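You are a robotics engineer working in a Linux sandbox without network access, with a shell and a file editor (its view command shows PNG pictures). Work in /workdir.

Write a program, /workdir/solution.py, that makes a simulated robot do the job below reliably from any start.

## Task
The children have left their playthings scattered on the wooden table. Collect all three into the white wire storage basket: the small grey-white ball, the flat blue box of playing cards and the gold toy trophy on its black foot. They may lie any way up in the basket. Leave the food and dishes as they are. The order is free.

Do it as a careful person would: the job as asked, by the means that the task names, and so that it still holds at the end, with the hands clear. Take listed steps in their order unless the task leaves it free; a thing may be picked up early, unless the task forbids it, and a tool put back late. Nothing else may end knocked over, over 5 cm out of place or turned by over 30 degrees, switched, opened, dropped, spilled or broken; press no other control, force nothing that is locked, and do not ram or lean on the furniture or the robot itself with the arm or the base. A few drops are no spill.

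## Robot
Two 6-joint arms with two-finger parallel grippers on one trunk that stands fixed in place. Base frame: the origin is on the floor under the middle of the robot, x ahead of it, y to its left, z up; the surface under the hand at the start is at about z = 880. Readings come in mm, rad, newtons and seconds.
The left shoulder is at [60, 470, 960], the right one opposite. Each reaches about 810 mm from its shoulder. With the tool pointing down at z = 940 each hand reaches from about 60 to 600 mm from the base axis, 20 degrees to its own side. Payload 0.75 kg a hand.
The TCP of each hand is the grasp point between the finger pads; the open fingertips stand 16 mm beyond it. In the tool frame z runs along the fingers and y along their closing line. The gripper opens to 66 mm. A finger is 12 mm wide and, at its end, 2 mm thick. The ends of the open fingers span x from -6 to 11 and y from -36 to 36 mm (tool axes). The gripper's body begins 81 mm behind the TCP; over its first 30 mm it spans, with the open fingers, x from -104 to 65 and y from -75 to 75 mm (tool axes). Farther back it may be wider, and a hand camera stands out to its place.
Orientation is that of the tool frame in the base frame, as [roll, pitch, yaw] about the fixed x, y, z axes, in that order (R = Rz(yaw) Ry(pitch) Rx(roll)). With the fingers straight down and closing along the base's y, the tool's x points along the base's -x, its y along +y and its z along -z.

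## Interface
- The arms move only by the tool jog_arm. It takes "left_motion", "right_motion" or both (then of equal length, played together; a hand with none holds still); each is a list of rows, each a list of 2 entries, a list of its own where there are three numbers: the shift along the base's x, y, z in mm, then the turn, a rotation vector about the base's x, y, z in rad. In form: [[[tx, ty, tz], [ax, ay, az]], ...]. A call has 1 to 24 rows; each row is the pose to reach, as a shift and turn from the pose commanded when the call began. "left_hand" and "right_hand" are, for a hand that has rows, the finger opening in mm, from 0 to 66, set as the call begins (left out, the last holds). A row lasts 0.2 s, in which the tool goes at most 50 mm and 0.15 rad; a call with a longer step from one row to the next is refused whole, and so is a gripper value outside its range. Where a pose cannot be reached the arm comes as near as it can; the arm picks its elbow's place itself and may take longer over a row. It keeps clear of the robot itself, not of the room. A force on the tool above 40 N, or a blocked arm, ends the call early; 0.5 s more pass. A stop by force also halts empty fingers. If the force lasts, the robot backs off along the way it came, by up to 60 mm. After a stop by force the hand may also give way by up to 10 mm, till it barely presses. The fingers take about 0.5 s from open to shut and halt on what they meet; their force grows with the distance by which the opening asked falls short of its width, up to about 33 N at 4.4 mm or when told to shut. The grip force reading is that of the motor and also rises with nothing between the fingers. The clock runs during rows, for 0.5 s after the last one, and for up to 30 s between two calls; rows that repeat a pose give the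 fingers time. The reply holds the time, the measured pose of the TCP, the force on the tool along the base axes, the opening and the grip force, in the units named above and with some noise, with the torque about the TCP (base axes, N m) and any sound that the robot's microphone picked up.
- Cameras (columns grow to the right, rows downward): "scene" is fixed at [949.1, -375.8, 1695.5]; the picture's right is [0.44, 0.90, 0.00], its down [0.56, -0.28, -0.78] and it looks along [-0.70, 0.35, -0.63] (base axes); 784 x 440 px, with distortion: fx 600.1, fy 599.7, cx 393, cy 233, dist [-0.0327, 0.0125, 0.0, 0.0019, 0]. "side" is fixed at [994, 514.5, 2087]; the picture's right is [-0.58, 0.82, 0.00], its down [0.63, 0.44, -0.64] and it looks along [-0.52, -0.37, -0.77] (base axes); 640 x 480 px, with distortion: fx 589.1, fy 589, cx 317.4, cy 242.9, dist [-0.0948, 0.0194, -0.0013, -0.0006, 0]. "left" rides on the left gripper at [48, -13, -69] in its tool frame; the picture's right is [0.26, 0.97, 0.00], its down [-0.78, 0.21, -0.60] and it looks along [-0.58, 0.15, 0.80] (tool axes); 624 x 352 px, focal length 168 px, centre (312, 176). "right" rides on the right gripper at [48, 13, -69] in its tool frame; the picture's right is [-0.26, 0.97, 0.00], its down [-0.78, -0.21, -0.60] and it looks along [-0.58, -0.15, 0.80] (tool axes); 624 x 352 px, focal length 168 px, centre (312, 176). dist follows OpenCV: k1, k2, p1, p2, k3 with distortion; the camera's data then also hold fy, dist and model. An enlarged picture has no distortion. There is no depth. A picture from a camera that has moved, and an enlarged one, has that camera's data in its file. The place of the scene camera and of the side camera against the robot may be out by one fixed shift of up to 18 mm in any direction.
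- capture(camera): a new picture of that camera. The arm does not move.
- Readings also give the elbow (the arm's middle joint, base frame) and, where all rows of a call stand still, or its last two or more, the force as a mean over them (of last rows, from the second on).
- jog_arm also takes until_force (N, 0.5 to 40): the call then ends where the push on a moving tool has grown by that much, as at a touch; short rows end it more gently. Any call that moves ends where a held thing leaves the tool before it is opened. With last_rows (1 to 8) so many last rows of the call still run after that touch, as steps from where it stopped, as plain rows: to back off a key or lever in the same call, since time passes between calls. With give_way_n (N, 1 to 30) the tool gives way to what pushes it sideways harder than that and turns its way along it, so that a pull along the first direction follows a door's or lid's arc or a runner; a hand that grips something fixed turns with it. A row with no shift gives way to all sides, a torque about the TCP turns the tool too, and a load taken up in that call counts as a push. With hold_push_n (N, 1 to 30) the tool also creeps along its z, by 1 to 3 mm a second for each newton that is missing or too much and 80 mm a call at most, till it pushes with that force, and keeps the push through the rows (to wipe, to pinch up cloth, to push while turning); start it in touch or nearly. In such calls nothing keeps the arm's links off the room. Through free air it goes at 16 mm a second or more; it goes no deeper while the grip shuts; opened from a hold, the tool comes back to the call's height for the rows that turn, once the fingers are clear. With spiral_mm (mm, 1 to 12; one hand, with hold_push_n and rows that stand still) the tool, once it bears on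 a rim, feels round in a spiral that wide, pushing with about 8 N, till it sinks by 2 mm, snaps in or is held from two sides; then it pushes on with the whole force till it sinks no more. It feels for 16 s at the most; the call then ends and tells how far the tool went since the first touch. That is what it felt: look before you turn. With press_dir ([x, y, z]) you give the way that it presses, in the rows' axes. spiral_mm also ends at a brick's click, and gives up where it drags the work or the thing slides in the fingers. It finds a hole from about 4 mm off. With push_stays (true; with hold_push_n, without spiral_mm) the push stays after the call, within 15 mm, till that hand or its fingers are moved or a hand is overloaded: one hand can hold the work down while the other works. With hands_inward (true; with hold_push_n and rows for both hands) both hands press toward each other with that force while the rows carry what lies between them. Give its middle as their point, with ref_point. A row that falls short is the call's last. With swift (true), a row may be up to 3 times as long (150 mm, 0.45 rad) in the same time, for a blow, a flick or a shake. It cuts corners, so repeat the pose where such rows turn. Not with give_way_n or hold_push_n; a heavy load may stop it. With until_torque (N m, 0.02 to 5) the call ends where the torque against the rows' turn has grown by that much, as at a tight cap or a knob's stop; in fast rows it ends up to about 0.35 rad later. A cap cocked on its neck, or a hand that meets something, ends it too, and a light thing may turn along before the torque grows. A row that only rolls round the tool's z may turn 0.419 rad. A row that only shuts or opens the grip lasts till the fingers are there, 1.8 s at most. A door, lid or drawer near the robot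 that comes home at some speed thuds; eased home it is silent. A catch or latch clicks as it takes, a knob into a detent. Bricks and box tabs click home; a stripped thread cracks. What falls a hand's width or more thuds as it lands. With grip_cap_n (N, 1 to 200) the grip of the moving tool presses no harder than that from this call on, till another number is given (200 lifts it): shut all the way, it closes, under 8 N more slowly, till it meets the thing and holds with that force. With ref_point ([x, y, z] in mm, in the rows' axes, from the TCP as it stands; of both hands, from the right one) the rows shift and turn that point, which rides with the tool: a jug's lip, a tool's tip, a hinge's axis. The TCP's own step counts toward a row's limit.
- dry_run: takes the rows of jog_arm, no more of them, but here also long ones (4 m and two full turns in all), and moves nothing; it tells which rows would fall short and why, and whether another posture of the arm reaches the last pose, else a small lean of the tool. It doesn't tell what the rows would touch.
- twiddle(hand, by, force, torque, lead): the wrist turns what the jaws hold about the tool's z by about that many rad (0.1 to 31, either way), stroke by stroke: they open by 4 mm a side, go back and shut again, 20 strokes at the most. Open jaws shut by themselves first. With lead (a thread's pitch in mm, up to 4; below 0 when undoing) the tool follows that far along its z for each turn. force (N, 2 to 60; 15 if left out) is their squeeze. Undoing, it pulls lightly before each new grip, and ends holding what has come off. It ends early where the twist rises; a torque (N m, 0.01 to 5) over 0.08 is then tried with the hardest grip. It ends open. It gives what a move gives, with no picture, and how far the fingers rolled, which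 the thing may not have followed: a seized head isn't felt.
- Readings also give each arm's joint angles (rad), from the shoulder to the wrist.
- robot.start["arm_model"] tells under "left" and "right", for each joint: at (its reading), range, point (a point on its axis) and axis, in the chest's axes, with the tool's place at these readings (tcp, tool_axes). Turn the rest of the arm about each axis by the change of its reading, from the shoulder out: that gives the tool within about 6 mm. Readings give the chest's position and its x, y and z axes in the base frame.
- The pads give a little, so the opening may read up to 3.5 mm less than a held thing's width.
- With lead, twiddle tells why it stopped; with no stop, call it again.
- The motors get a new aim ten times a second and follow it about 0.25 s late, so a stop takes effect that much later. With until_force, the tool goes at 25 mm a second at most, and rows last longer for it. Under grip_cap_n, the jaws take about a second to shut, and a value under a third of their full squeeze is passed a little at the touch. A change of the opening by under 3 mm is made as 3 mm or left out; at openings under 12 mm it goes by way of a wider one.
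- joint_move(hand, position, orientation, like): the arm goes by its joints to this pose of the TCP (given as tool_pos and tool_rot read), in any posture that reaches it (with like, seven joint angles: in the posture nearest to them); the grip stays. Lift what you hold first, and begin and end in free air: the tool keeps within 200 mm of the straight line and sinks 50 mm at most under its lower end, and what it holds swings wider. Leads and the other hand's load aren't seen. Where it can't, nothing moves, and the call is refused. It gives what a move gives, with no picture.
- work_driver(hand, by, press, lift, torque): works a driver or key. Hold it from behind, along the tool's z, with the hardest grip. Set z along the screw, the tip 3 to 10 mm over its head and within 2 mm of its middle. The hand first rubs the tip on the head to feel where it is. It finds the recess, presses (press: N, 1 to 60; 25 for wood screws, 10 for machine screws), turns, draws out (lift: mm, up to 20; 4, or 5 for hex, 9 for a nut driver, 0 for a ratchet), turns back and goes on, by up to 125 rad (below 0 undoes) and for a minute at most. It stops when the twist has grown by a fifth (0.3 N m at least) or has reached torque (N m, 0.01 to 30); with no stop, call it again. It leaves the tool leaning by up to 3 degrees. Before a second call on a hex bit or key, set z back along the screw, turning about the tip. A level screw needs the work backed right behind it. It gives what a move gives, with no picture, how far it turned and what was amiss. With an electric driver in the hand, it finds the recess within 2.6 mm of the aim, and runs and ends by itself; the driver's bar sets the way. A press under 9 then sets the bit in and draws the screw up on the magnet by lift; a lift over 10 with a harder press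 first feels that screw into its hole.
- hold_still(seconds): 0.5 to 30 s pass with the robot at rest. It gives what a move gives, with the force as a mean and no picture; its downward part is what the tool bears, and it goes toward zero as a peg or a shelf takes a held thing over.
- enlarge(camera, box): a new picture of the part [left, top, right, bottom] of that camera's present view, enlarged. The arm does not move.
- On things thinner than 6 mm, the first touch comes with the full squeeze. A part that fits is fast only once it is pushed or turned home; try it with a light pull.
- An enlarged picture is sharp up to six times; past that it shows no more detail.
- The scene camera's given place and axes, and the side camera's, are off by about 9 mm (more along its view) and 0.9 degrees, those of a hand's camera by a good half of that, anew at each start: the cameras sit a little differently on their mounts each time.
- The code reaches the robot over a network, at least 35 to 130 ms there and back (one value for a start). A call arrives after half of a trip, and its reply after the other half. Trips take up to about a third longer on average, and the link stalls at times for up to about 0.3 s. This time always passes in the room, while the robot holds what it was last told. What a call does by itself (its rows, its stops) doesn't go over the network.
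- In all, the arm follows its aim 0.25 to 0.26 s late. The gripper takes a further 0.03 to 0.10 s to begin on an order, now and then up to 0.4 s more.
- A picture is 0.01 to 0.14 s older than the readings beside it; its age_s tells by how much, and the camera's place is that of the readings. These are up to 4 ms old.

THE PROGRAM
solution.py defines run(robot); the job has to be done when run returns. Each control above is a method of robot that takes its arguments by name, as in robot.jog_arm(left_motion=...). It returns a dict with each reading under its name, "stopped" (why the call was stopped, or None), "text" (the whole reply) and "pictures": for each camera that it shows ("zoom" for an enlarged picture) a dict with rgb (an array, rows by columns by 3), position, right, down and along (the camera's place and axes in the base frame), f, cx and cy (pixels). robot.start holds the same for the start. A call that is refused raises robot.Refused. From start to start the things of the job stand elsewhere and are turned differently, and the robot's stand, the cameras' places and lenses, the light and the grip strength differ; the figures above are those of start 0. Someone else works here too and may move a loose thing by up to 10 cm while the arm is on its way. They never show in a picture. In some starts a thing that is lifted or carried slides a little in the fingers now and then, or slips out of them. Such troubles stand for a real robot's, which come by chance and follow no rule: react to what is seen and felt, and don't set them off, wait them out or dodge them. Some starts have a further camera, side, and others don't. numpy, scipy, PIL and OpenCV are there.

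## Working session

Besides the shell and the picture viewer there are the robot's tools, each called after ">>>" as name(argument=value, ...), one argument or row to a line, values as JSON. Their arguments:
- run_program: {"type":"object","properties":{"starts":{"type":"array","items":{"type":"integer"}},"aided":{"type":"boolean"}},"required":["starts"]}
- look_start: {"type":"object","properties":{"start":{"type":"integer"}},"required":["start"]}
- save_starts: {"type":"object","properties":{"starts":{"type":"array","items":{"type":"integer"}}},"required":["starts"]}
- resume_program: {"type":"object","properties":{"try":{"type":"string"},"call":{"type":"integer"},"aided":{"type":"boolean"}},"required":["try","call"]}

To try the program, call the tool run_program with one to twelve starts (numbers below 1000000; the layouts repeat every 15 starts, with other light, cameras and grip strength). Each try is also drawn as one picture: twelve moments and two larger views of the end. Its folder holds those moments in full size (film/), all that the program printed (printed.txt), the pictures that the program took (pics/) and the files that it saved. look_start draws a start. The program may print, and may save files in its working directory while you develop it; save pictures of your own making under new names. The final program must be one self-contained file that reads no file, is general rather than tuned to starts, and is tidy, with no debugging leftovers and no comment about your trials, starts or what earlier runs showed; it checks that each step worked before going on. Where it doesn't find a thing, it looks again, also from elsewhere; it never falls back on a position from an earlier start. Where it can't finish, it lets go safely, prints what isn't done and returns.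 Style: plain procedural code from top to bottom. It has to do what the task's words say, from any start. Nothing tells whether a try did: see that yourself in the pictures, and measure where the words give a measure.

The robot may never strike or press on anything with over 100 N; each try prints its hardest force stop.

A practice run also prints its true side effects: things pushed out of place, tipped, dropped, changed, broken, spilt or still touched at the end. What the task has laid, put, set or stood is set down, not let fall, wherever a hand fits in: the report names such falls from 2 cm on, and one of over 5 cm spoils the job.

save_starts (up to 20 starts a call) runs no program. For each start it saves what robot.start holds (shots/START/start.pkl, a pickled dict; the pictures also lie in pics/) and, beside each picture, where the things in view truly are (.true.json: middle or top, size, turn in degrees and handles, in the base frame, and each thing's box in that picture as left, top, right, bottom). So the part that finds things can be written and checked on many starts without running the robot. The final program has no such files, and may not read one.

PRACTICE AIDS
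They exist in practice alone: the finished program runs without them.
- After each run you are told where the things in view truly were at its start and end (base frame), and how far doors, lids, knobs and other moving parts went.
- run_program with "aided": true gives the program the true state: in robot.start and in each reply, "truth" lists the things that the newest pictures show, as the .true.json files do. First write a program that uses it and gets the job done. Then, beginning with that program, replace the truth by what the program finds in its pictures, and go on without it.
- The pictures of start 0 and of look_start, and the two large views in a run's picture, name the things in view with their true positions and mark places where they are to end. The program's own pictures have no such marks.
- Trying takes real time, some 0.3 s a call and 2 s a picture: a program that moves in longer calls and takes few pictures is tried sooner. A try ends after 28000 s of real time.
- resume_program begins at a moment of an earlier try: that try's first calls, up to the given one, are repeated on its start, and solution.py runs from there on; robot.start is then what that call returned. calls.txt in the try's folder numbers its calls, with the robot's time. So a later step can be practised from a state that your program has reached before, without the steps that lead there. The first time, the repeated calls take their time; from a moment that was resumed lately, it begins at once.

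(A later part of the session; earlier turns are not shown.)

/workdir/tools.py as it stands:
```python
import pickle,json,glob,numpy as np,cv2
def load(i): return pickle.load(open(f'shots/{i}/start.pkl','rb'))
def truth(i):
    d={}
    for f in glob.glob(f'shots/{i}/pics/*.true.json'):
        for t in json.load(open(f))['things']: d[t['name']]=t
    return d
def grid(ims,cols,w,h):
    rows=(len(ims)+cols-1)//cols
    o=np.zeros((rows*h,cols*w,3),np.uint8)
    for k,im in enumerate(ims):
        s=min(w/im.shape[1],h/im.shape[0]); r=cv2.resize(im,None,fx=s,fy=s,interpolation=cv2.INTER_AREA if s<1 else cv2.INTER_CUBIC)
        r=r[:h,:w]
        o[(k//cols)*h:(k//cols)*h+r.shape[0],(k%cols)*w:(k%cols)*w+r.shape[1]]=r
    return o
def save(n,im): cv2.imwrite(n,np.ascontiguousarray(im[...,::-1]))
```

View /workdir/tmp/a.png

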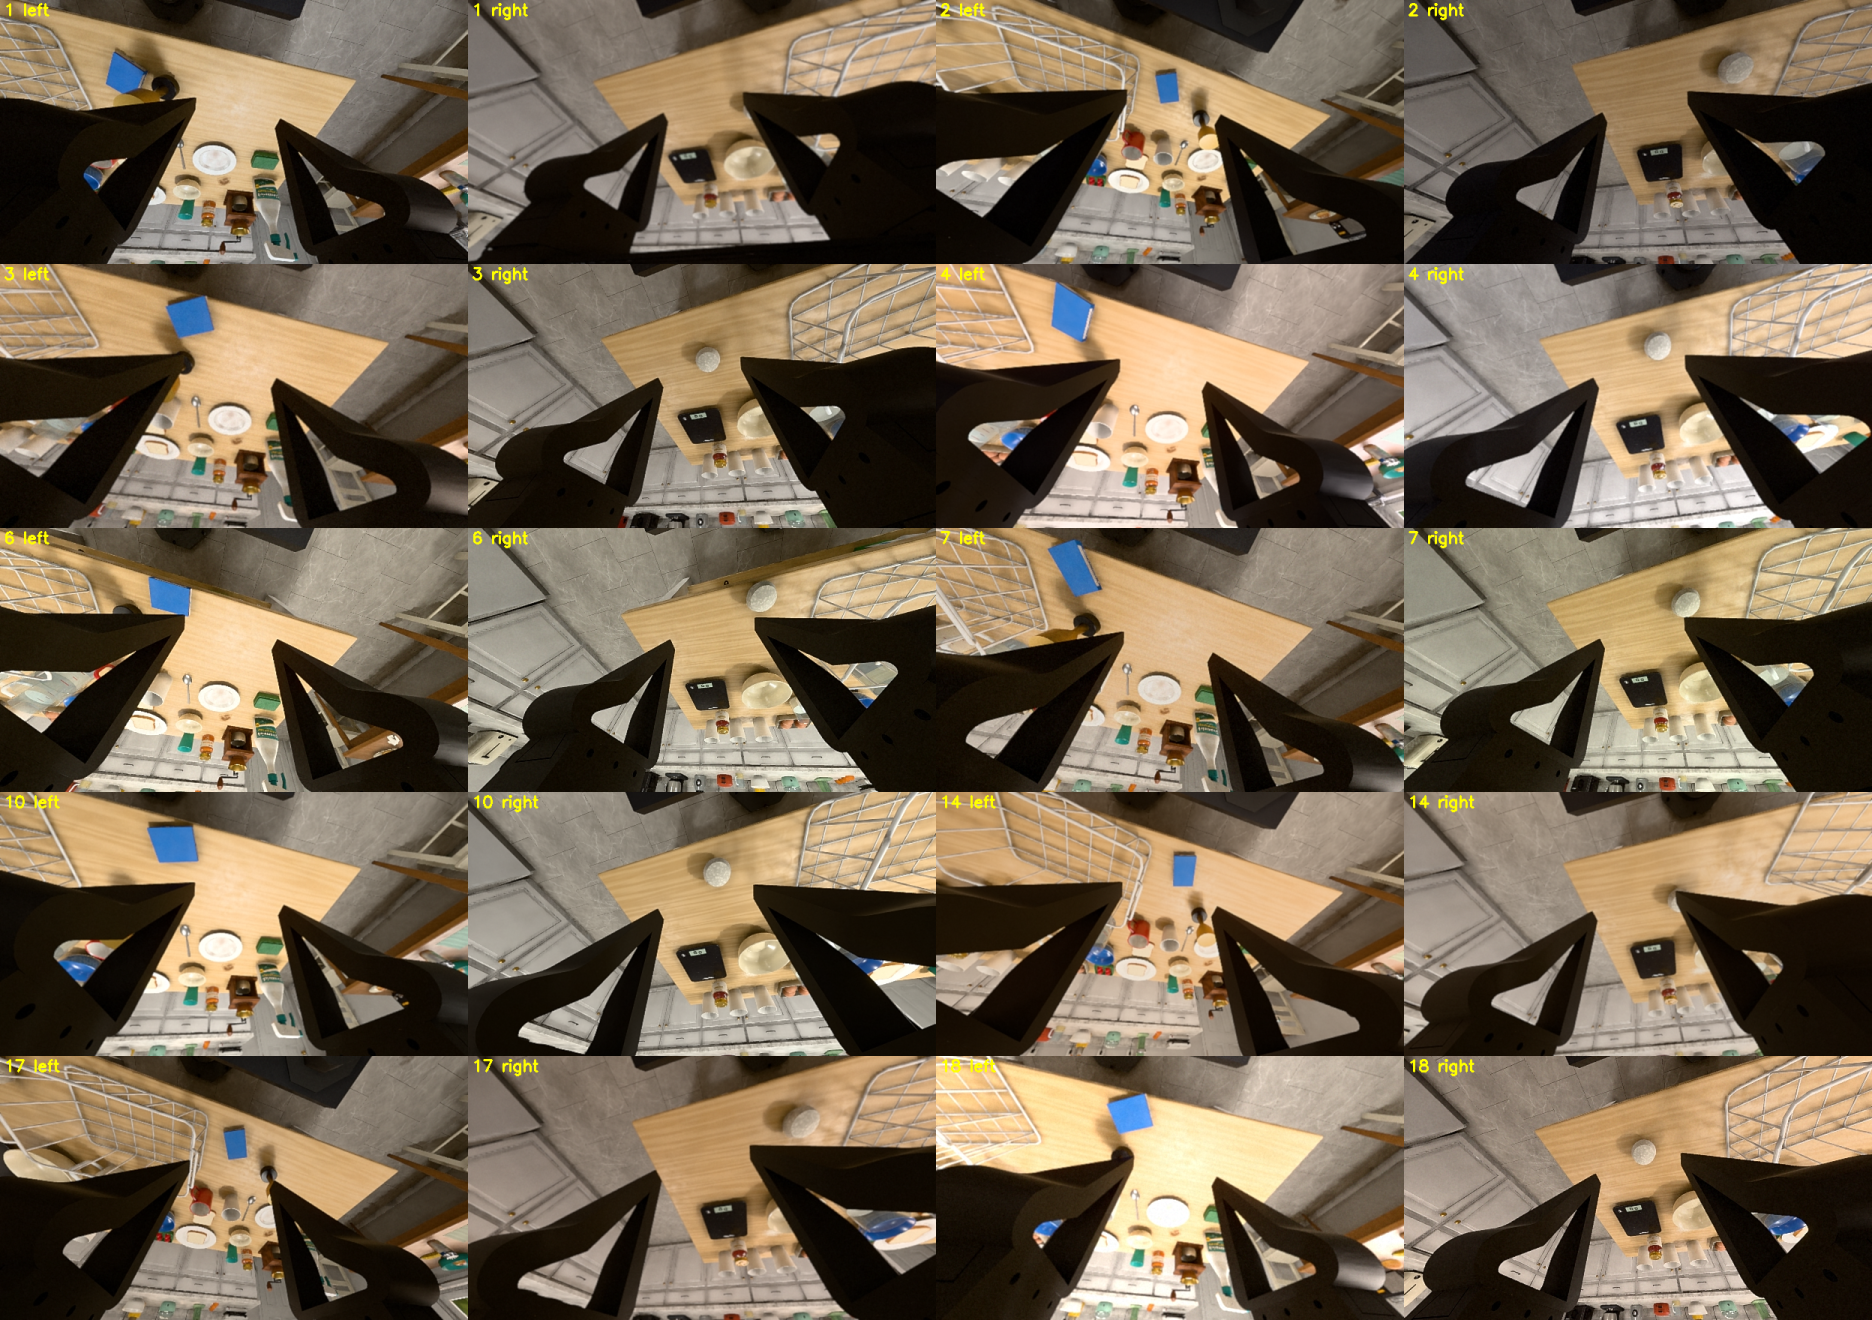

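```bash
cd /workdir && python3 -c "
from tools import *
from scipy.spatial.transform import Rotation as Rot
np.set_printoptions(suppress=True,precision=3,linewidth=200)
for i in range(0,20):
    s=load(i)
    for h in('left','right'):
        p=s['pictures'][h]; R=Rot.from_euler('xyz',s[h+'_tool_rot']).as_matrix()
        print(i,h,np.round(R.T@(p['position']-s[h+'_tool_pos']),1),R.T@p['right'],R.T@p['along'],p['f'],p['cx'],p['cy'],p['rgb'].shape,'dist' in p,s[h+'_width'])
" | awk 'NR<=20'
```

```text
0 left [ 49.1 -13.6 -69.4] [ 0.258  0.966 -0.002] [-0.575  0.155  0.804] 168.4 312.0 176.0 (352, 624, 3) False 65.9
0 right [ 47.9  12.3 -68.9] [-0.256  0.967 -0.001] [-0.576 -0.151  0.804] 168.4 312.0 176.0 (352, 624, 3) False 65.9
1 left [ 46.1 -13.1 -69.1] [0.257 0.966 0.001] [-0.575  0.152  0.804] 168.4 312.0 176.0 (352, 624, 3) False 65.9
1 right [ 47.6  12.9 -69. ] [-0.256  0.967  0.   ] [-0.576 -0.153  0.803] 168.4 312.0 176.0 (352, 624, 3) False 65.9
2 left [ 47.9 -13.9 -69.1] [0.257 0.966 0.001] [-0.576  0.152  0.803] 168.4 312.0 176.0 (352, 624, 3) False 66.1
2 right [ 47.6  12.3 -69.3] [-0.254  0.967  0.001] [-0.577 -0.153  0.803] 168.4 312.0 176.0 (352, 624, 3) False 66.1
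3 left [ 48.1 -11.2 -68.9] [0.256 0.967 0.   ] [-0.578  0.153  0.802] 168.4 312.0 176.0 (352, 624, 3) False 66.0
3 right [ 48.1  12.6 -68.9] [-0.256  0.967 -0.   ] [-0.577 -0.153  0.802] 168.4 312.0 176.0 (352, 624, 3) False 66.0
4 left [ 46.6 -14.  -69.2] [0.256 0.967 0.002] [-0.578  0.152  0.802] 168.4 312.0 176.0 (352, 624, 3) False 65.9
4 right [ 47.6  12.6 -69.1] [-0.257  0.966  0.001] [-0.578 -0.154  0.801] 168.4 312.0 176.0 (352, 624, 3) False 65.9
5 left [ 46.6 -13.9 -68.9] [0.256 0.967 0.   ] [-0.578  0.153  0.802] 168.4 312.0 176.0 (352, 624, 3) False 66.0
5 right [ 47.4  12.8 -68.8] [-0.255  0.967 -0.   ] [-0.579 -0.152  0.801] 168.4 312.0 176.0 (352, 624, 3) False 66.0
6 left [ 47.  -11.2 -69. ] [ 0.257  0.966 -0.002] [-0.578  0.155  0.801] 168.4 312.0 176.0 (352, 624, 3) False 65.9
6 right [ 48.6  13.3 -68.3] [-0.255  0.967 -0.001] [-0.577 -0.151  0.803] 168.4 312.0 176.0 (352, 624, 3) False 65.9
7 left [ 49.6 -13.3 -69. ] [0.255 0.967 0.001] [-0.577  0.152  0.802] 168.4 312.0 176.0 (352, 624, 3) False 66.0
7 right [ 47.9  12.5 -68.9] [-0.257  0.966  0.001] [-0.576 -0.154  0.802] 168.4 312.0 176.0 (352, 624, 3) False 66.0
8 left [ 46.1 -13.2 -68.8] [0.256 0.967 0.001] [-0.577  0.152  0.802] 168.4 312.0 176.0 (352, 624, 3) False 66.1
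8 right [ 47.5  12.7 -69. ] [-0.256  0.967 -0.001] [-0.578 -0.153  0.802] 168.4 312.0 176.0 (352, 624, 3) False 66.1
9 left [ 49.2 -13.7 -68.8] [0.255 0.967 0.001] [-0.578  0.152  0.802] 168.4 312.0 176.0 (352, 624, 3) False 66.0
9 right [ 47.8  12.1 -68.9] [-0.257  0.967  0.001] [-0.578 -0.154  0.802] 168.4 312.0 176.0 (352, 624, 3) False 66.0
```

```bash
cd /workdir && cat > solution.py <<'E'
import numpy as np, cv2, pickle
from scipy.spatial.transform import Rotation as Rot
def pose(r,h): return np.array(r[h+'_tool_pos'],float), Rot.from_euler('xyz',r[h+'_tool_rot']).as_matrix()
DOWN=np.diag([-1.,1,-1])
def run(robot):
    r=robot.start
    cmd={h:pose(r,h) for h in('left','right')}
    log=[]
    def go(h,p,R,**k):
        p0,R0=cmd[h]; d=np.array(p)-p0; w=Rot.from_matrix(R@R0.T).as_rotvec()
        n=int(max(1,np.ceil(np.linalg.norm(d)/30),np.ceil(np.linalg.norm(w)/0.12)))
        rows=[[list(d*(i+1)/n),list(w*(i+1)/n)] for i in range(n)]
        r=robot.jog_arm(**{h+'_motion':rows},**k); cmd[h]=(np.array(p,float),R)
        return r
    Z=[[[0,0,0],[0,0,0]]]*3
    go('left',[400,560,1100],Rot.from_rotvec([0,0.3,0]).as_matrix()@DOWN)
    go('right',[400,-540,1100],Rot.from_rotvec([0,0.3,0]).as_matrix()@DOWN)
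    for w in (66,44,22,0):
        r=robot.jog_arm(left_motion=Z,right_motion=Z,left_hand=w,right_hand=w)
        for h in('left','right'):
            log.append((h,r,robot.capture(camera=h)['pictures'][h],robot.enlarge(camera=h,box=[212,100,412,212])['pictures']['zoom']))
        print(w,r['left_width'],r['right_width'],r['left_grip_force'],r['right_grip_force'])
    pickle.dump(log,open('log.pkl','wb'))
E
```

```text
(no output)
```

>>> run_program(
  starts=[1,3,10],
)

```text
start 1: the program ran to its end; ended at 10 s after 22 calls; force stops 0; side effects: none; picture: runs/003_start1/film.png
truly, at the start (base frame, mm): dryer ball middle [443.0, -366.0, 911.0], turned 83.0 degrees; freezer basket middle [405.0, -100.0, 965.0], turned -180.0 degrees; playing card box middle [376.0, 210.0, 890.0], turned 61.0 degrees; trophy middle [382.0, 306.0, 955.0], turned -84.0 degrees; mixing bowl middle [630.0, -400.0, 918.0], turned 90.0 degrees; used plate middle [640.0, 460.0, 891.0], turned 90.0 degrees; table sponge middle [600.0, 650.0, 896.0]; table spoon middle [640.0, 330.0, 882.0], turned 95.0 degrees; coffee cup middle [600.0, 240.0, 928.0], turned 90.0 degrees
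truly, at the end (base frame, mm): dryer ball middle [443.0, -366.0, 911.0], turned 83.0 degrees; freezer basket middle [405.0, -100.0, 965.0], turned -180.0 degrees; playing card box middle [376.0, 210.0, 890.0], turned 61.0 degrees; trophy middle [382.0, 306.0, 955.0], turned -84.0 degrees; table sponge middle [600.0, 650.0, 896.0]; mixing bowl middle [630.0, -400.0, 918.0], turned 90.0 degrees; used plate middle [640.0, 460.0, 891.0], turned 90.0 degrees; kitchen scale middle [690.0, -620.0, 889.0], turned -90.0 degrees; table spoon middle [640.0, 330.0, 882.0], turned 95.0 degrees; spray bottle middle [750.0, 700.0, 1015.0], turned -90.0 degrees; coffee cup middle [600.0, 240.0, 928.0], turned 90.0 degrees; milk jug middle [601.0, -223.0, 945.0], turned -90.0 degrees
truly, parts that move: spray bottle trigger turns from 0 (shut) to 20 (open) degrees: -0 at the start, -0 to -0 on the way, -0 at the end; kitchen scale tare button slides from 0 (shut) to 2 (open) mm: -0 at the start, -0 to -0 on the way, -0 at the end
66 65.9 65.9 0.0 0.1
44 44.0 44.0 0.0 0.0
22 21.9 21.9 0.1 0.0
0 0.0 0.0 17.2 16.9

start 3: the program ran to its end; ended at 10 s after 22 calls; force stops 0; side effects: none; picture: runs/003_start3/film.png
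truly, at the start (base frame, mm): dryer ball middle [385.0, -481.0, 911.0], turned -27.0 degrees; freezer basket middle [374.0, -84.0, 965.0], turned -168.0 degrees; playing card box middle [314.0, 364.0, 890.0], turned 23.0 degrees; trophy middle [428.0, 340.0, 955.0], turned 45.0 degrees; coffee cup middle [600.0, 290.0, 928.0], turned 90.0 degrees; mixing bowl middle [630.0, -350.0, 918.0], turned 90.0 degrees; table spoon middle [640.0, 380.0, 882.0], turned 95.0 degrees; used plate middle [640.0, 510.0, 891.0], turned 90.0 degrees
truly, at the end (base frame, mm): dryer ball middle [385.0, -481.0, 911.0], turned -27.0 degrees; freezer basket middle [374.0, -84.0, 965.0], turned -168.0 degrees; playing card box middle [314.0, 364.0, 890.0], turned 23.0 degrees; trophy middle [428.0, 340.0, 955.0], turned 45.0 degrees; table sponge middle [600.0, 700.0, 896.0]; used plate middle [640.0, 510.0, 891.0], turned 90.0 degrees; mixing bowl middle [630.0, -350.0, 918.0], turned 90.0 degrees; kitchen scale middle [690.0, -570.0, 889.0], turned -90.0 degrees; table spoon middle [640.0, 380.0, 882.0], turned 95.0 degrees; coffee cup middle [600.0, 290.0, 928.0], turned 90.0 degrees; spray bottle middle [750.0, 750.0, 1015.0], turned -90.0 degrees
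truly, parts that move: kitchen scale tare button slides from 0 (shut) to 2 (open) mm: -0 at the start, -0 to -0 on the way, -0 at the end
66 66.0 66.0 0.1 0.0
44 44.0 44.0 0.1 0.0
22 22.0 22.0 0.0 0.0
0 0.0 0.0 25.4 26.2

start 10: the program ran to its end; ended at 10 s after 22 calls; force stops 0; side effects: none; picture: runs/003_start10/film.png
truly, at the start (base frame, mm): dryer ball middle [339.0, -446.0, 911.0], turned 5.0 degrees; freezer basket middle [374.0, -62.0, 965.0], turned -1.0 degrees; playing card box middle [317.0, 359.0, 890.0], turned 13.0 degrees; trophy middle [492.0, 271.0, 955.0], turned 74.0 degrees; coffee cup middle [600.0, 290.0, 928.0], turned 90.0 degrees; mixing bowl middle [630.0, -350.0, 918.0], turned 90.0 degrees; table spoon middle [640.0, 380.0, 882.0], turned 95.0 degrees; used plate middle [640.0, 510.0, 891.0], turned 90.0 degrees
truly, at the end (base frame, mm): dryer ball middle [339.0, -446.0, 911.0], turned 5.0 degrees; freezer basket middle [374.0, -62.0, 965.0], turned -1.0 degrees; playing card box middle [317.0, 359.0, 890.0], turned 13.0 degrees; trophy middle [492.0, 271.0, 955.0], turned 74.0 degrees; table sponge middle [600.0, 700.0, 896.0]; used plate middle [640.0, 510.0, 891.0], turned 90.0 degrees; mixing bowl middle [630.0, -350.0, 918.0], turned 90.0 degrees; kitchen scale middle [690.0, -570.0, 889.0], turned -90.0 degrees; table spoon middle [640.0, 380.0, 882.0], turned 95.0 degrees; coffee cup middle [600.0, 290.0, 928.0], turned 90.0 degrees
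truly, parts that move: spray bottle trigger turns from 0 (shut) to 20 (open) degrees: -0 at the start, -0 to -0 on the way, -0 at the end; kitchen scale tare button slides from 0 (shut) to 2 (open) mm: -0 at the start, -0 to -0 on the way, -0 at the end
66 66.0 66.0 0.2 0.0
44 44.0 44.0 0.1 0.1
22 22.0 22.0 0.1 0.0
0 0.0 0.0 22.4 22.7
```

```bash
cd /workdir && python3 -c "
from tools import *
from scipy.spatial.transform import Rotation as Rot
np.set_printoptions(suppress=True,precision=3,linewidth=200)
L=pickle.load(open('runs/003_start3/log.pkl','rb'))
ims=[]
for h,r,p,z in L:
    R=Rot.from_euler('xyz',r[h+'_tool_rot']).as_matrix()
    print(h,np.round(R.T@(p['position']-r[h+'_tool_pos']),1),R.T@p['right'],R.T@p['along'],z['f'],z['cx'],z['cy'])
    if h=='left':
        for q in (p,z):
            ims.append((255*(q['rgb']/255.)**0.5).astype(np.uint8))
save('tmp/a.png',grid(ims,2,780,440))
"
```

```text
left [ 48.  -11.4 -69. ] [ 0.256  0.967 -0.001] [-0.576  0.153  0.803] 525.3 312.0 238.4
right [ 47.7  13.  -69.1] [-0.257  0.966 -0.001] [-0.578 -0.153  0.802] 525.3 312.0 238.4
left [ 47.6 -11.2 -69.2] [0.255 0.967 0.   ] [-0.576  0.152  0.803] 525.3 312.0 238.4
right [ 47.9  12.5 -69.2] [-0.256  0.967 -0.   ] [-0.577 -0.153  0.802] 525.3 312.0 238.4
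left [ 47.7 -11.1 -69.1] [0.255 0.967 0.001] [-0.577  0.151  0.803] 525.3 312.0 238.4
right [ 47.7  12.6 -68.8] [-0.256  0.967 -0.001] [-0.578 -0.152  0.802] 525.3 312.0 238.4
left [ 47.7 -11.1 -69.1] [0.255 0.967 0.001] [-0.577  0.151  0.803] 525.3 312.0 238.4
right [ 47.7  12.7 -68.9] [-0.256  0.967 -0.   ] [-0.577 -0.153  0.802] 525.3 312.0 238.4
```

View /workdir/tmp/a.png

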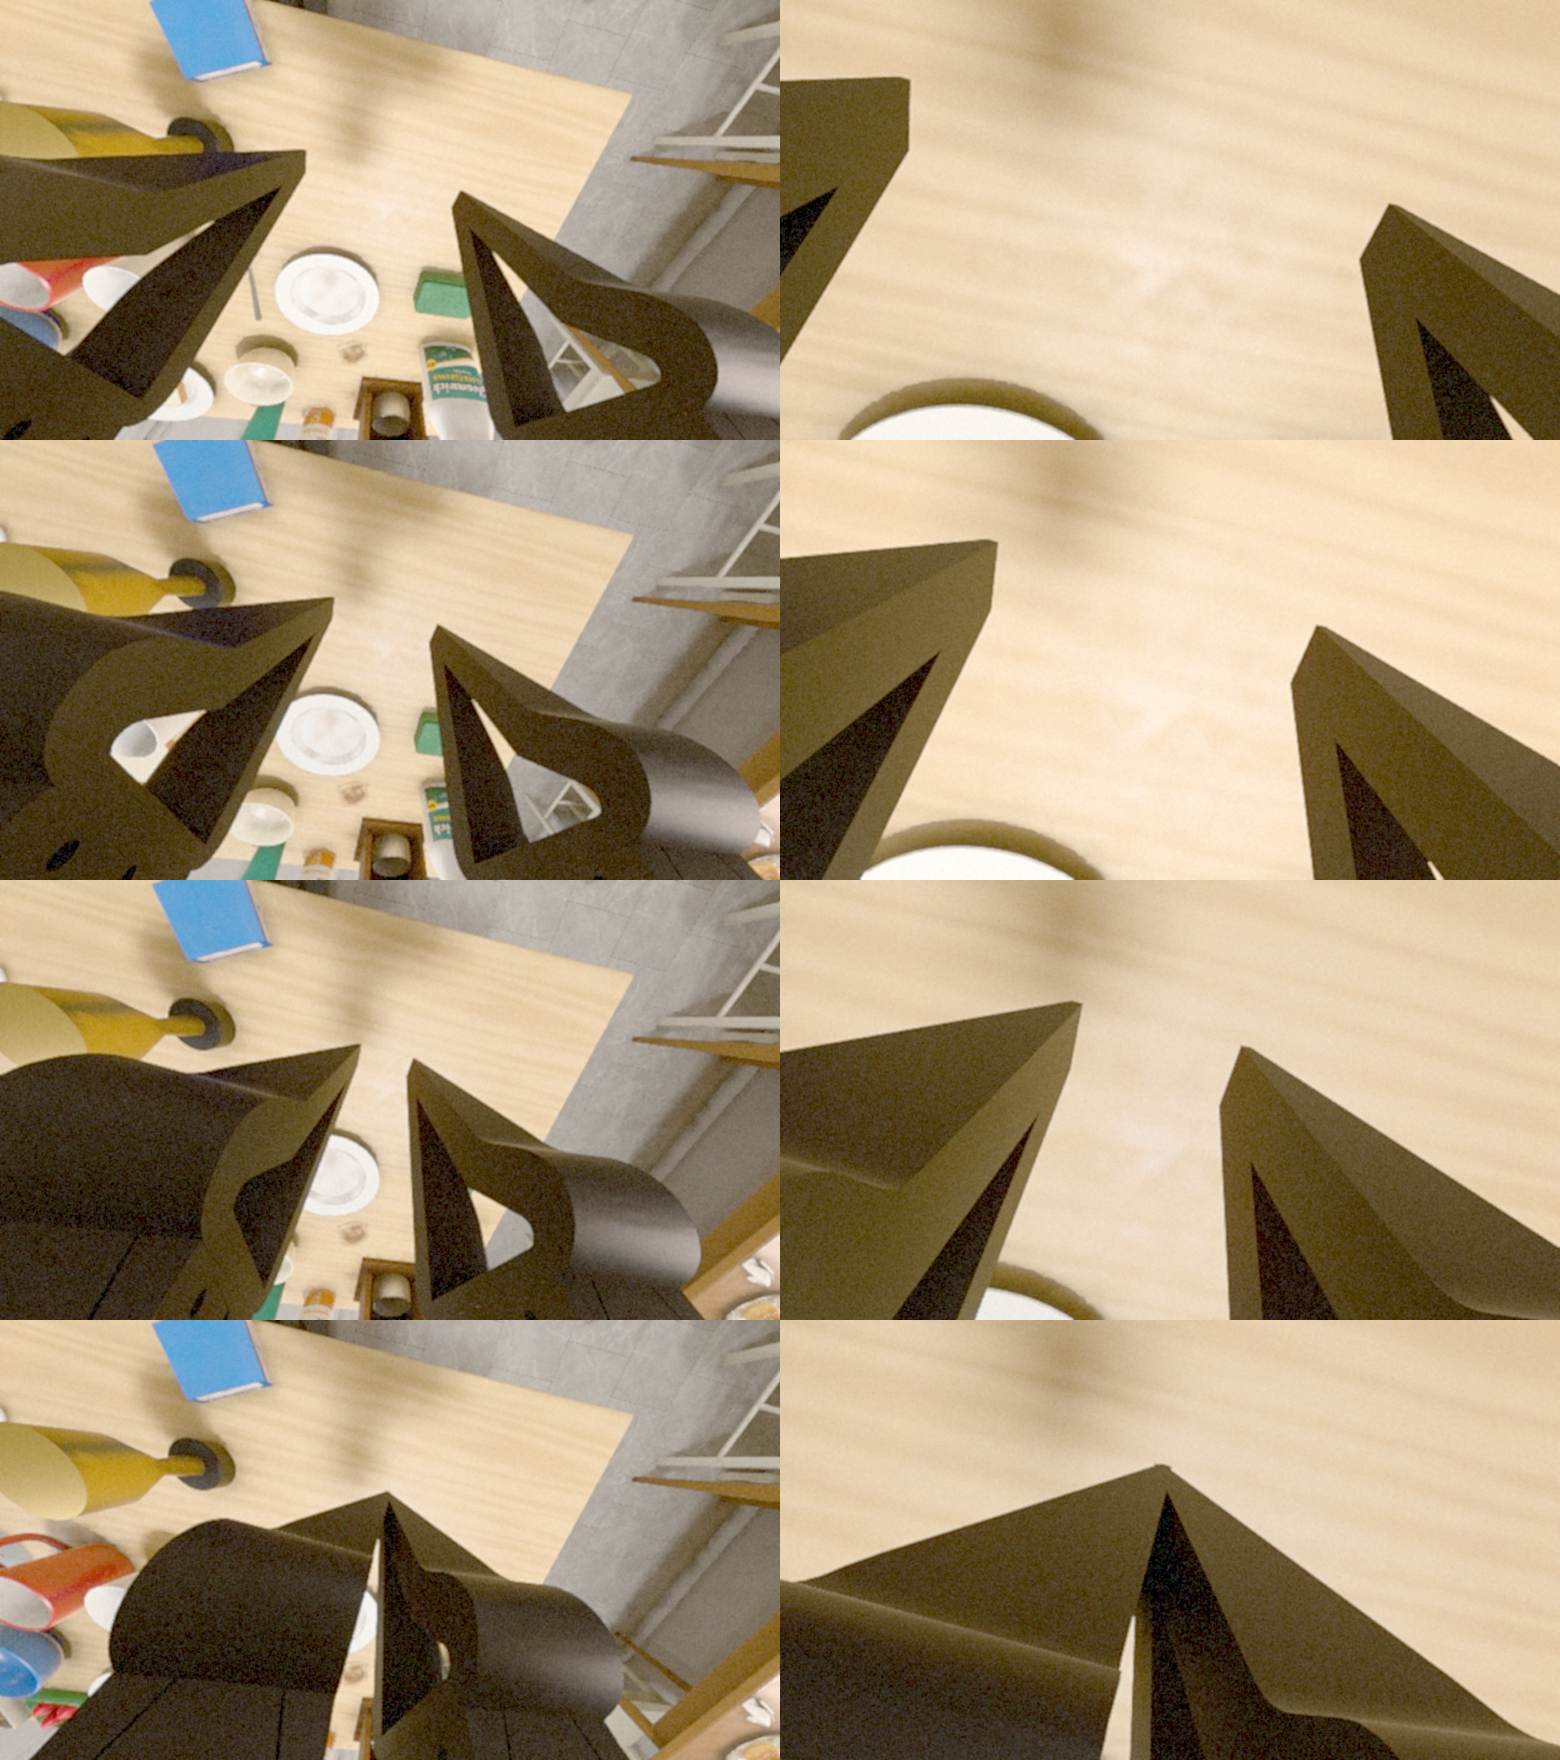

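```bash
cd /workdir && cat > fing.py <<'E'
from tools import *
from scipy.spatial.transform import Rotation as Rot
from scipy.optimize import least_squares
from scipy import ndimage as ndi
np.set_printoptions(suppress=True,precision=2,linewidth=200)
def corners(z,side):
    g=cv2.GaussianBlur(z['rgb'][...,0].astype(np.float32),(0,0),0.8)
    m=(g<90).astype(np.uint8)
    n,lab,st,_=cv2.connectedComponentsWithStats(m)
    k=lab[-60,3] if side<0 else lab[-3,-60]
    if side<0: k=np.bincount(lab[:,2][lab[:,2]>0]).argmax()
    else: k=np.bincount(lab[-2,312:][lab[-2,312:]>0]).argmax()
    c=max(cv2.findContours((lab==k).astype(np.uint8),cv2.RETR_EXTERNAL,cv2.CHAIN_APPROX_NONE)[0],key=len)
    poly=cv2.approxPolyDP(c,3.0,True)[:,0].astype(float)
    # tip = two consecutive vertices farthest toward the top centre
    sc=[-side*(poly[i,0]+poly[(i+1)%len(poly),0])-(poly[i,1]+poly[(i+1)%len(poly),1]) for i in range(len(poly))]
    i=int(np.argmax(sc)); P=[poly[(i+d)%len(poly)] for d in(-1,0,1,2)]
    if P[1][1]>P[2][1]: P=P[::-1]
    def line(a,b,t0,t1):
        d=(b-a)/np.linalg.norm(b-a); nrm=np.array([-d[1],d[0]]); pts=[]
        for t in np.arange(t0,t1,1.):
            s=np.arange(-6,6.01,0.25); q=a+d*t+s[:,None]*nrm
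            v=ndi.map_coordinates(g,q.T[::-1],order=1); 
            if v[0]>v[-1]: v=v[::-1]; q=q[::-1]
            lo,hi=v[:5].mean(),v[-5:].mean(); j=np.argmax(v>(lo+hi)/2)
            if hi-lo>40 and j>0: pts.append(q[j-1]+(q[j]-q[j-1])*((lo+hi)/2-v[j-1])/(v[j]-v[j-1]))
        pts=np.array(pts); c=pts.mean(0); d=np.linalg.svd(pts-c)[2][0]
        return np.cross([*c,1],[*(c+d),1])
    L=np.linalg.norm(P[2]-P[1])
    up=line(P[1],P[0],15,70); tip=line(P[1],P[2],7,L-6); lo=line(P[2],P[3],8,70)
    A=np.cross(up,tip); B=np.cross(tip,lo)
    return A[:2]/A[2],B[:2]/B[2],up,lo
if __name__=='__main__':
  for st in (1,3,10):
    L=pickle.load(open(f'runs/003_start{st}/log.pkl','rb'))
    for hand in('left','right'):
        obs=[]
        for h,r,p,z in L:
            if h!=hand or r[h+'_width']<10: continue
            R=Rot.from_euler('xyz',r[h+'_tool_rot']).as_matrix()
            C=R.T@np.c_[p['right'],p['down'],p['along']]; c0=R.T@(p['position']-r[h+'_tool_pos'])
            for side in(-1,1):
                A,B,_,_=corners(z,side)
                for k,q in enumerate((A,B)): obs.append((side,k,r[h+'_width'],(q-[z['cx']-.5,z['cy']-.5])/z['f']))
        out=[]
        for side in(-1,1):
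            for k in(0,1):
                o=[x for x in obs if x[0]==side and x[1]==k]
                def f(X):
                    e=[]
                    for _,_,w,q in o:
                        v=C.T@(X+[0,side*w/2,0]-c0); e+=list((v[:2]/v[2]-q)*525)
                    return e
                s=least_squares(f,[0,0,16.]); out.append(s.x); 
                print(st,hand,side,k,s.x,np.abs(s.fun).max().round(2))
        o=np.array(out); print('   mean',o.mean(0),'rel',(o-o.mean(0)).ravel())
E
python3 fing.py | grep mean;python3 fing.py | head -5
```

```text
/workdir/fing.py:27: RuntimeWarning: Mean of empty slice.
  pts=np.array(pts); c=pts.mean(0); d=np.linalg.svd(pts-c)[2][0]
numpy/_core/_methods.py:144: RuntimeWarning: invalid value encountered in scalar divide
  ret = ret.dtype.type(ret / rcount)
Traceback (most recent call last):
  File "/workdir/fing.py", line 43, in <module>
    A,B,_,_=corners(z,side)
            ~~~~~~~^^^^^^^^
  File "/workdir/fing.py", line 30, in corners
    up=line(P[1],P[0],15,70); tip=line(P[1],P[2],7,L-6); lo=line(P[2],P[3],8,70)
                                  ~~~~^^^^^^^^^^^^^^^^^
  File "/workdir/fing.py", line 27, in line
    pts=np.array(pts); c=pts.mean(0); d=np.linalg.svd(pts-c)[2][0]
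                                        ~~~~~~~~~~~~~^^^^^^^
numpy.linalg.LinAlgError: 1-dimensional array given. Array must be at least two-dimensional
/workdir/fing.py:27: RuntimeWarning: Mean of empty slice.
  pts=np.array(pts); c=pts.mean(0); d=np.linalg.svd(pts-c)[2][0]
numpy/_core/_methods.py:144: RuntimeWarning: invalid value encountered in scalar divide
  ret = ret.dtype.type(ret / rcount)
Traceback (most recent call last):
  File "/workdir/fing.py", line 43, in <module>
    A,B,_,_=corners(z,side)
            ~~~~~~~^^^^^^^^
  File "/workdir/fing.py", line 30, in corners
    up=line(P[1],P[0],15,70); tip=line(P[1],P[2],7,L-6); lo=line(P[2],P[3],8,70)
                                  ~~~~^^^^^^^^^^^^^^^^^
  File "/workdir/fing.py", line 27, in line
    pts=np.array(pts); c=pts.mean(0); d=np.linalg.svd(pts-c)[2][0]
                                        ~~~~~~~~~~~~~^^^^^^^
numpy.linalg.LinAlgError: 1-dimensional array given. Array must be at least two-dimensional
```

```bash
cd /workdir && python3 - <<'E'
s=open('fing.py').read()
a=s.index("    poly=cv2"); b=s.index("    def line")
s=s[:a]+'''    c=c[:,0].astype(float)
    A=c[np.argmax(-side*c[:,0]-1.2*c[:,1])]
    i=int(np.argmin(np.linalg.norm(c-A,axis=1))); c=np.roll(c,-i,0)
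    if c[30,1]<c[-30,1] if side<0 else c[30,0]>c[-30,0]: c=np.r_[c[:1],c[:0:-1]]
    E=c[110]; d=(E-A)/np.linalg.norm(E-A); j=np.argmax(np.abs((c[:110]-A)@[-d[1],d[0]]))
    P=[c[-80],A,c[j],E]
'''+s[b:]
open('fing.py','w').write(s)
E
python3 fing.py 2>&1 | tail -32
```

```text
1 left -1 0 [ 7.39  2.76 16.24] 1.78
1 left -1 1 [-21.09  -0.99  37.46] 42.55
1 left 1 0 [ 5.91  2.59 18.04] 0.48
1 left 1 1 [-4.42  2.54 17.89] 0.15
   mean [-3.05  1.73 22.41] rel [ 10.45   1.04  -6.17 -18.04  -2.71  15.05   8.96   0.87  -4.36  -1.37   0.81  -4.52]
1 right -1 0 [ 7.08  1.54 27.3 ] 0.67
1 right -1 1 [-3.15  1.61 27.18] 0.27
1 right 1 0 [ 7.65  1.73 27.3 ] 0.34
1 right 1 1 [-2.55  1.61 26.9 ] 0.27
   mean [ 2.26  1.62 27.17] rel [ 4.82 -0.08  0.13 -5.41 -0.01  0.01  5.4   0.1   0.13 -4.81 -0.01 -0.27]
3 left -1 0 [13.57 -2.8  13.63] 0.24
3 left -1 1 [ 3.17 -2.73 13.58] 0.28
3 left 1 0 [12.96 -2.78 13.48] 0.91
3 left 1 1 [ 2.68 -2.86 13.54] 0.47
   mean [ 8.09 -2.79 13.56] rel [ 5.47 -0.    0.07 -4.92  0.06  0.02  4.86  0.01 -0.08 -5.42 -0.07 -0.02]
Traceback (most recent call last):
  File "/workdir/fing.py", line 44, in <module>
    A,B,_,_=corners(z,side)
            ~~~~~~~^^^^^^^^
  File "/workdir/fing.py", line 31, in corners
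    up=line(P[1],P[0],15,70); tip=line(P[1],P[2],7,L-6); lo=line(P[2],P[3],8,70)
                                  ~~~~^^^^^^^^^^^^^^^^^
  File "/workdir/fing.py", line 28, in line
    pts=np.array(pts); c=pts.mean(0); d=np.linalg.svd(pts-c)[2][0]
                                        ~~~~~~~~~~~~~^^^^^^^
numpy.linalg.LinAlgError: 1-dimensional array given. Array must be at least two-dimensional
```

```bash
cd /workdir && cat > fing2.py <<'E'
from tools import *
from fing import corners
from scipy.spatial.transform import Rotation as Rot
from scipy.optimize import least_squares
import warnings; warnings.simplefilter('ignore')
np.set_printoptions(suppress=True,precision=3,linewidth=200)
obs=[];cams=[]
for st in (1,3,10):
    L=pickle.load(open(f'runs/003_start{st}/log.pkl','rb'))
    for hand in('left','right'):
        for h,r,p,z in L:
            if h!=hand or r[h+'_width']<10: continue
            R=Rot.from_euler('xyz',r[h+'_tool_rot']).as_matrix()
            C=R.T@np.c_[p['right'],p['down'],p['along']]; c0=R.T@(p['position']-r[h+'_tool_pos'])
            for side in(-1,1):
                try: A,B,up,lo=corners(z,side)
                except Exception: continue
                if 25<np.linalg.norm(A-B)<70: obs.append((len(cams),side,r[h+'_width'],A,B,up/np.linalg.norm(up[:2]),lo/np.linalg.norm(lo[:2]),z))
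        cams.append((C,c0))
print(len(obs))
def res(x):
    hw,dx=x[:2]; up=x[2:6]; lo=x[6:8]; e=[]
    for k,side,w,A,B,lu,ll,z in obs:
        C,c0=cams[k]; t=x[8+6*k:11+6*k]; C=Rot.from_rotvec(x[11+6*k:14+6*k]).as_matrix()@C
        def pr(X):
            v=C.T@(np.array([X[0]-side*dx,side*(w/2+X[1]),X[2]])-c0-t); return v[:2]/v[2]*z['f']+[z['cx']-.5,z['cy']-.5]
        e+=list(0.5*(pr([hw,0,16])-A))+list(pr([-hw,0,16])-B)
        for q in([up[0],up[1],14],[up[2],up[3],1]): e.append(lu@[*pr(q),1])
        e.append(ll@[*pr([lo[0],lo[1],1]),1])
    for k in range(len(cams)): e+=list(x[11+6*k:14+6*k]/0.02)
    return e
s=least_squares(res,np.r_[5.15,0,5,2,8,6,-9,0,np.zeros(6*len(cams))],loss='soft_l1',f_scale=0.5)
print(s.x[:8]); print(s.x[8:].reshape(-1,6)*[1,1,1,57.3,57.3,57.3]); print(np.percentile(np.abs(s.fun),[50,90,99]))
E
python3 fing2.py
```

```text
33
[  5.207   0.013   5.02    2.717   7.787   7.947 -10.323   1.369]
[[ -1.134  -2.838  -1.981  -0.04    0.089  -0.27 ]
 [ -2.392  -1.447 -11.124  -0.101   0.015   0.433]
 [ -7.245   2.802   2.64    0.246  -0.569  -0.457]
 [ -4.538   1.131  -7.663  -0.287   0.371   0.015]
 [ -7.023  -3.153  -0.509   0.211  -0.157   0.22 ]
 [ -8.02   -3.596   5.461  -0.039   0.267   0.29 ]]
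[0.154 0.429 3.143]
```

```bash
cd /workdir
cat > lib.py <<'E'
import numpy as np, cv2, pickle
from scipy.spatial.transform import Rotation as Rot
np.set_printoptions(suppress=True,precision=2,linewidth=200)
def pose(r,h): return np.array(r[h+'_tool_pos'],float), Rot.from_euler('xyz',r[h+'_tool_rot']).as_matrix()
DOWN=np.diag([-1.,1,-1])
def rv(v): return Rot.from_rotvec(v).as_matrix()
def ori(yaw,tilt,roll=0): return rv([0,0,np.radians(yaw)])@rv([0,-np.radians(tilt),0])@rv([np.radians(roll),0,0])@DOWN
SH={'left':np.array([60,470,960.]),'right':np.array([60,-470,960.])}
def ik(h,p,R):
    w=p-199.8*R[:,2]-SH[h]; a=np.arctan2(w[1],w[0]); r=np.hypot(w[0],w[1]); d=np.hypot(r,w[2])
    if d>605.5: return None
    up=np.arctan2(r,w[2])-np.arccos((305.9**2+d*d-300**2)/(2*305.9*d))
    fo=np.arctan2(r,w[2])+np.arccos((300**2+d*d-305.9**2)/(2*300*d))
    F=rv([0,0,a])@rv([0,fo,0])
    q5,q6,q7=Rot.from_matrix(F.T@R).as_euler('ZYZ')
    s=-1 if h=='left' else 1
    return np.array([s*a,up-0.1974,fo-up+0.1974,s*q5,q6,s*q7])
def fk(h,q):
    s=-1 if h=='left' else 1
    A=rv([0,0,s*q[0]]); e=SH[h]+A@rv([0,q[1]+0.1974,0])@[0,0,305.9]; F=A@rv([0,q[1]+q[2],0]); w=e+F@[0,0,300]
    R=F@Rot.from_euler('ZYZ',[s*q[3],q[4],s*q[5]]).as_matrix()
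    return w+199.8*R[:,2],R
def joints(r,h): return np.delete(r[h+'_joint angles'],2)
class Arm:
    def __init__(s,robot):
        s.robot=robot; s.cmd={h:pose(robot.start,h) for h in('left','right')}; s.log=[]
    def go(s,h,p,R,step=30,hold=0,**k):
        p0,R0=s.cmd[h]; d=np.array(p)-p0; w=Rot.from_matrix(R@R0.T).as_rotvec()
        n=int(max(1,np.ceil(np.linalg.norm(d)/step),np.ceil(np.linalg.norm(w)/0.12)))
        rows=[[list(d*(i+1)/n),list(w*(i+1)/n)] for i in range(n)]
        r=s.robot.jog_arm(**{h+'_motion':rows+rows[-1:]*hold},**k); s.cmd[h]=(np.array(p,float),R)
        s.log.append(('go',h,s.cmd[h],r))
        return r
E
cat > solution.py <<'E'
import sys; sys.path.insert(0,'/workdir')
from lib import *
def run(robot):
    A=Arm(robot); T={t['name']:t for t in robot.start['truth']}; b=np.array(T['freezer basket']['centre'])
    rng=np.random.default_rng(int(b[1])+200)
    for h,s in(('left',1),('right',-1)):
        A.log.append(('cal',h,robot.start,robot.enlarge(camera=h,box=[212,100,412,212])))
    A.log.append(('fix','scene',None,robot.capture(camera='scene')))
    for h,s in(('left',1),('right',-1)):
        A.go(h,[330,s*330,1200],ori(-s*30,20))
        n=0
        while n<8:
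            p=b+[rng.uniform(-110,20),s*rng.uniform(40,220),rng.uniform(150,230)]; R=ori(-s*rng.uniform(40,100),rng.uniform(5,35))
            q=ik(h,p,R)
            if q is None or q[2]<0.6 or q[4]>2.1: continue
            n+=1
            for d in ([0,0,0],rng.normal(0,5,3),rng.normal(0,5,3)):
                r=A.go(h,p+d,R); A.log.append(('pic',h,r,robot.capture(camera=h)))
                print(h,np.degrees(joints(r,h)-ik(h,*A.cmd[h])),pose(r,h)[0]-A.cmd[h][0],fk(h,joints(r,h))[0]-pose(r,h)[0],r['stopped'])
        A.go(h,[330,s*330,1200],ori(-s*30,20)); A.go(h,[300,s*470,1160],DOWN)
    pickle.dump(A.log,open('log.pkl','wb'))
E
```

```text
(no output)
```

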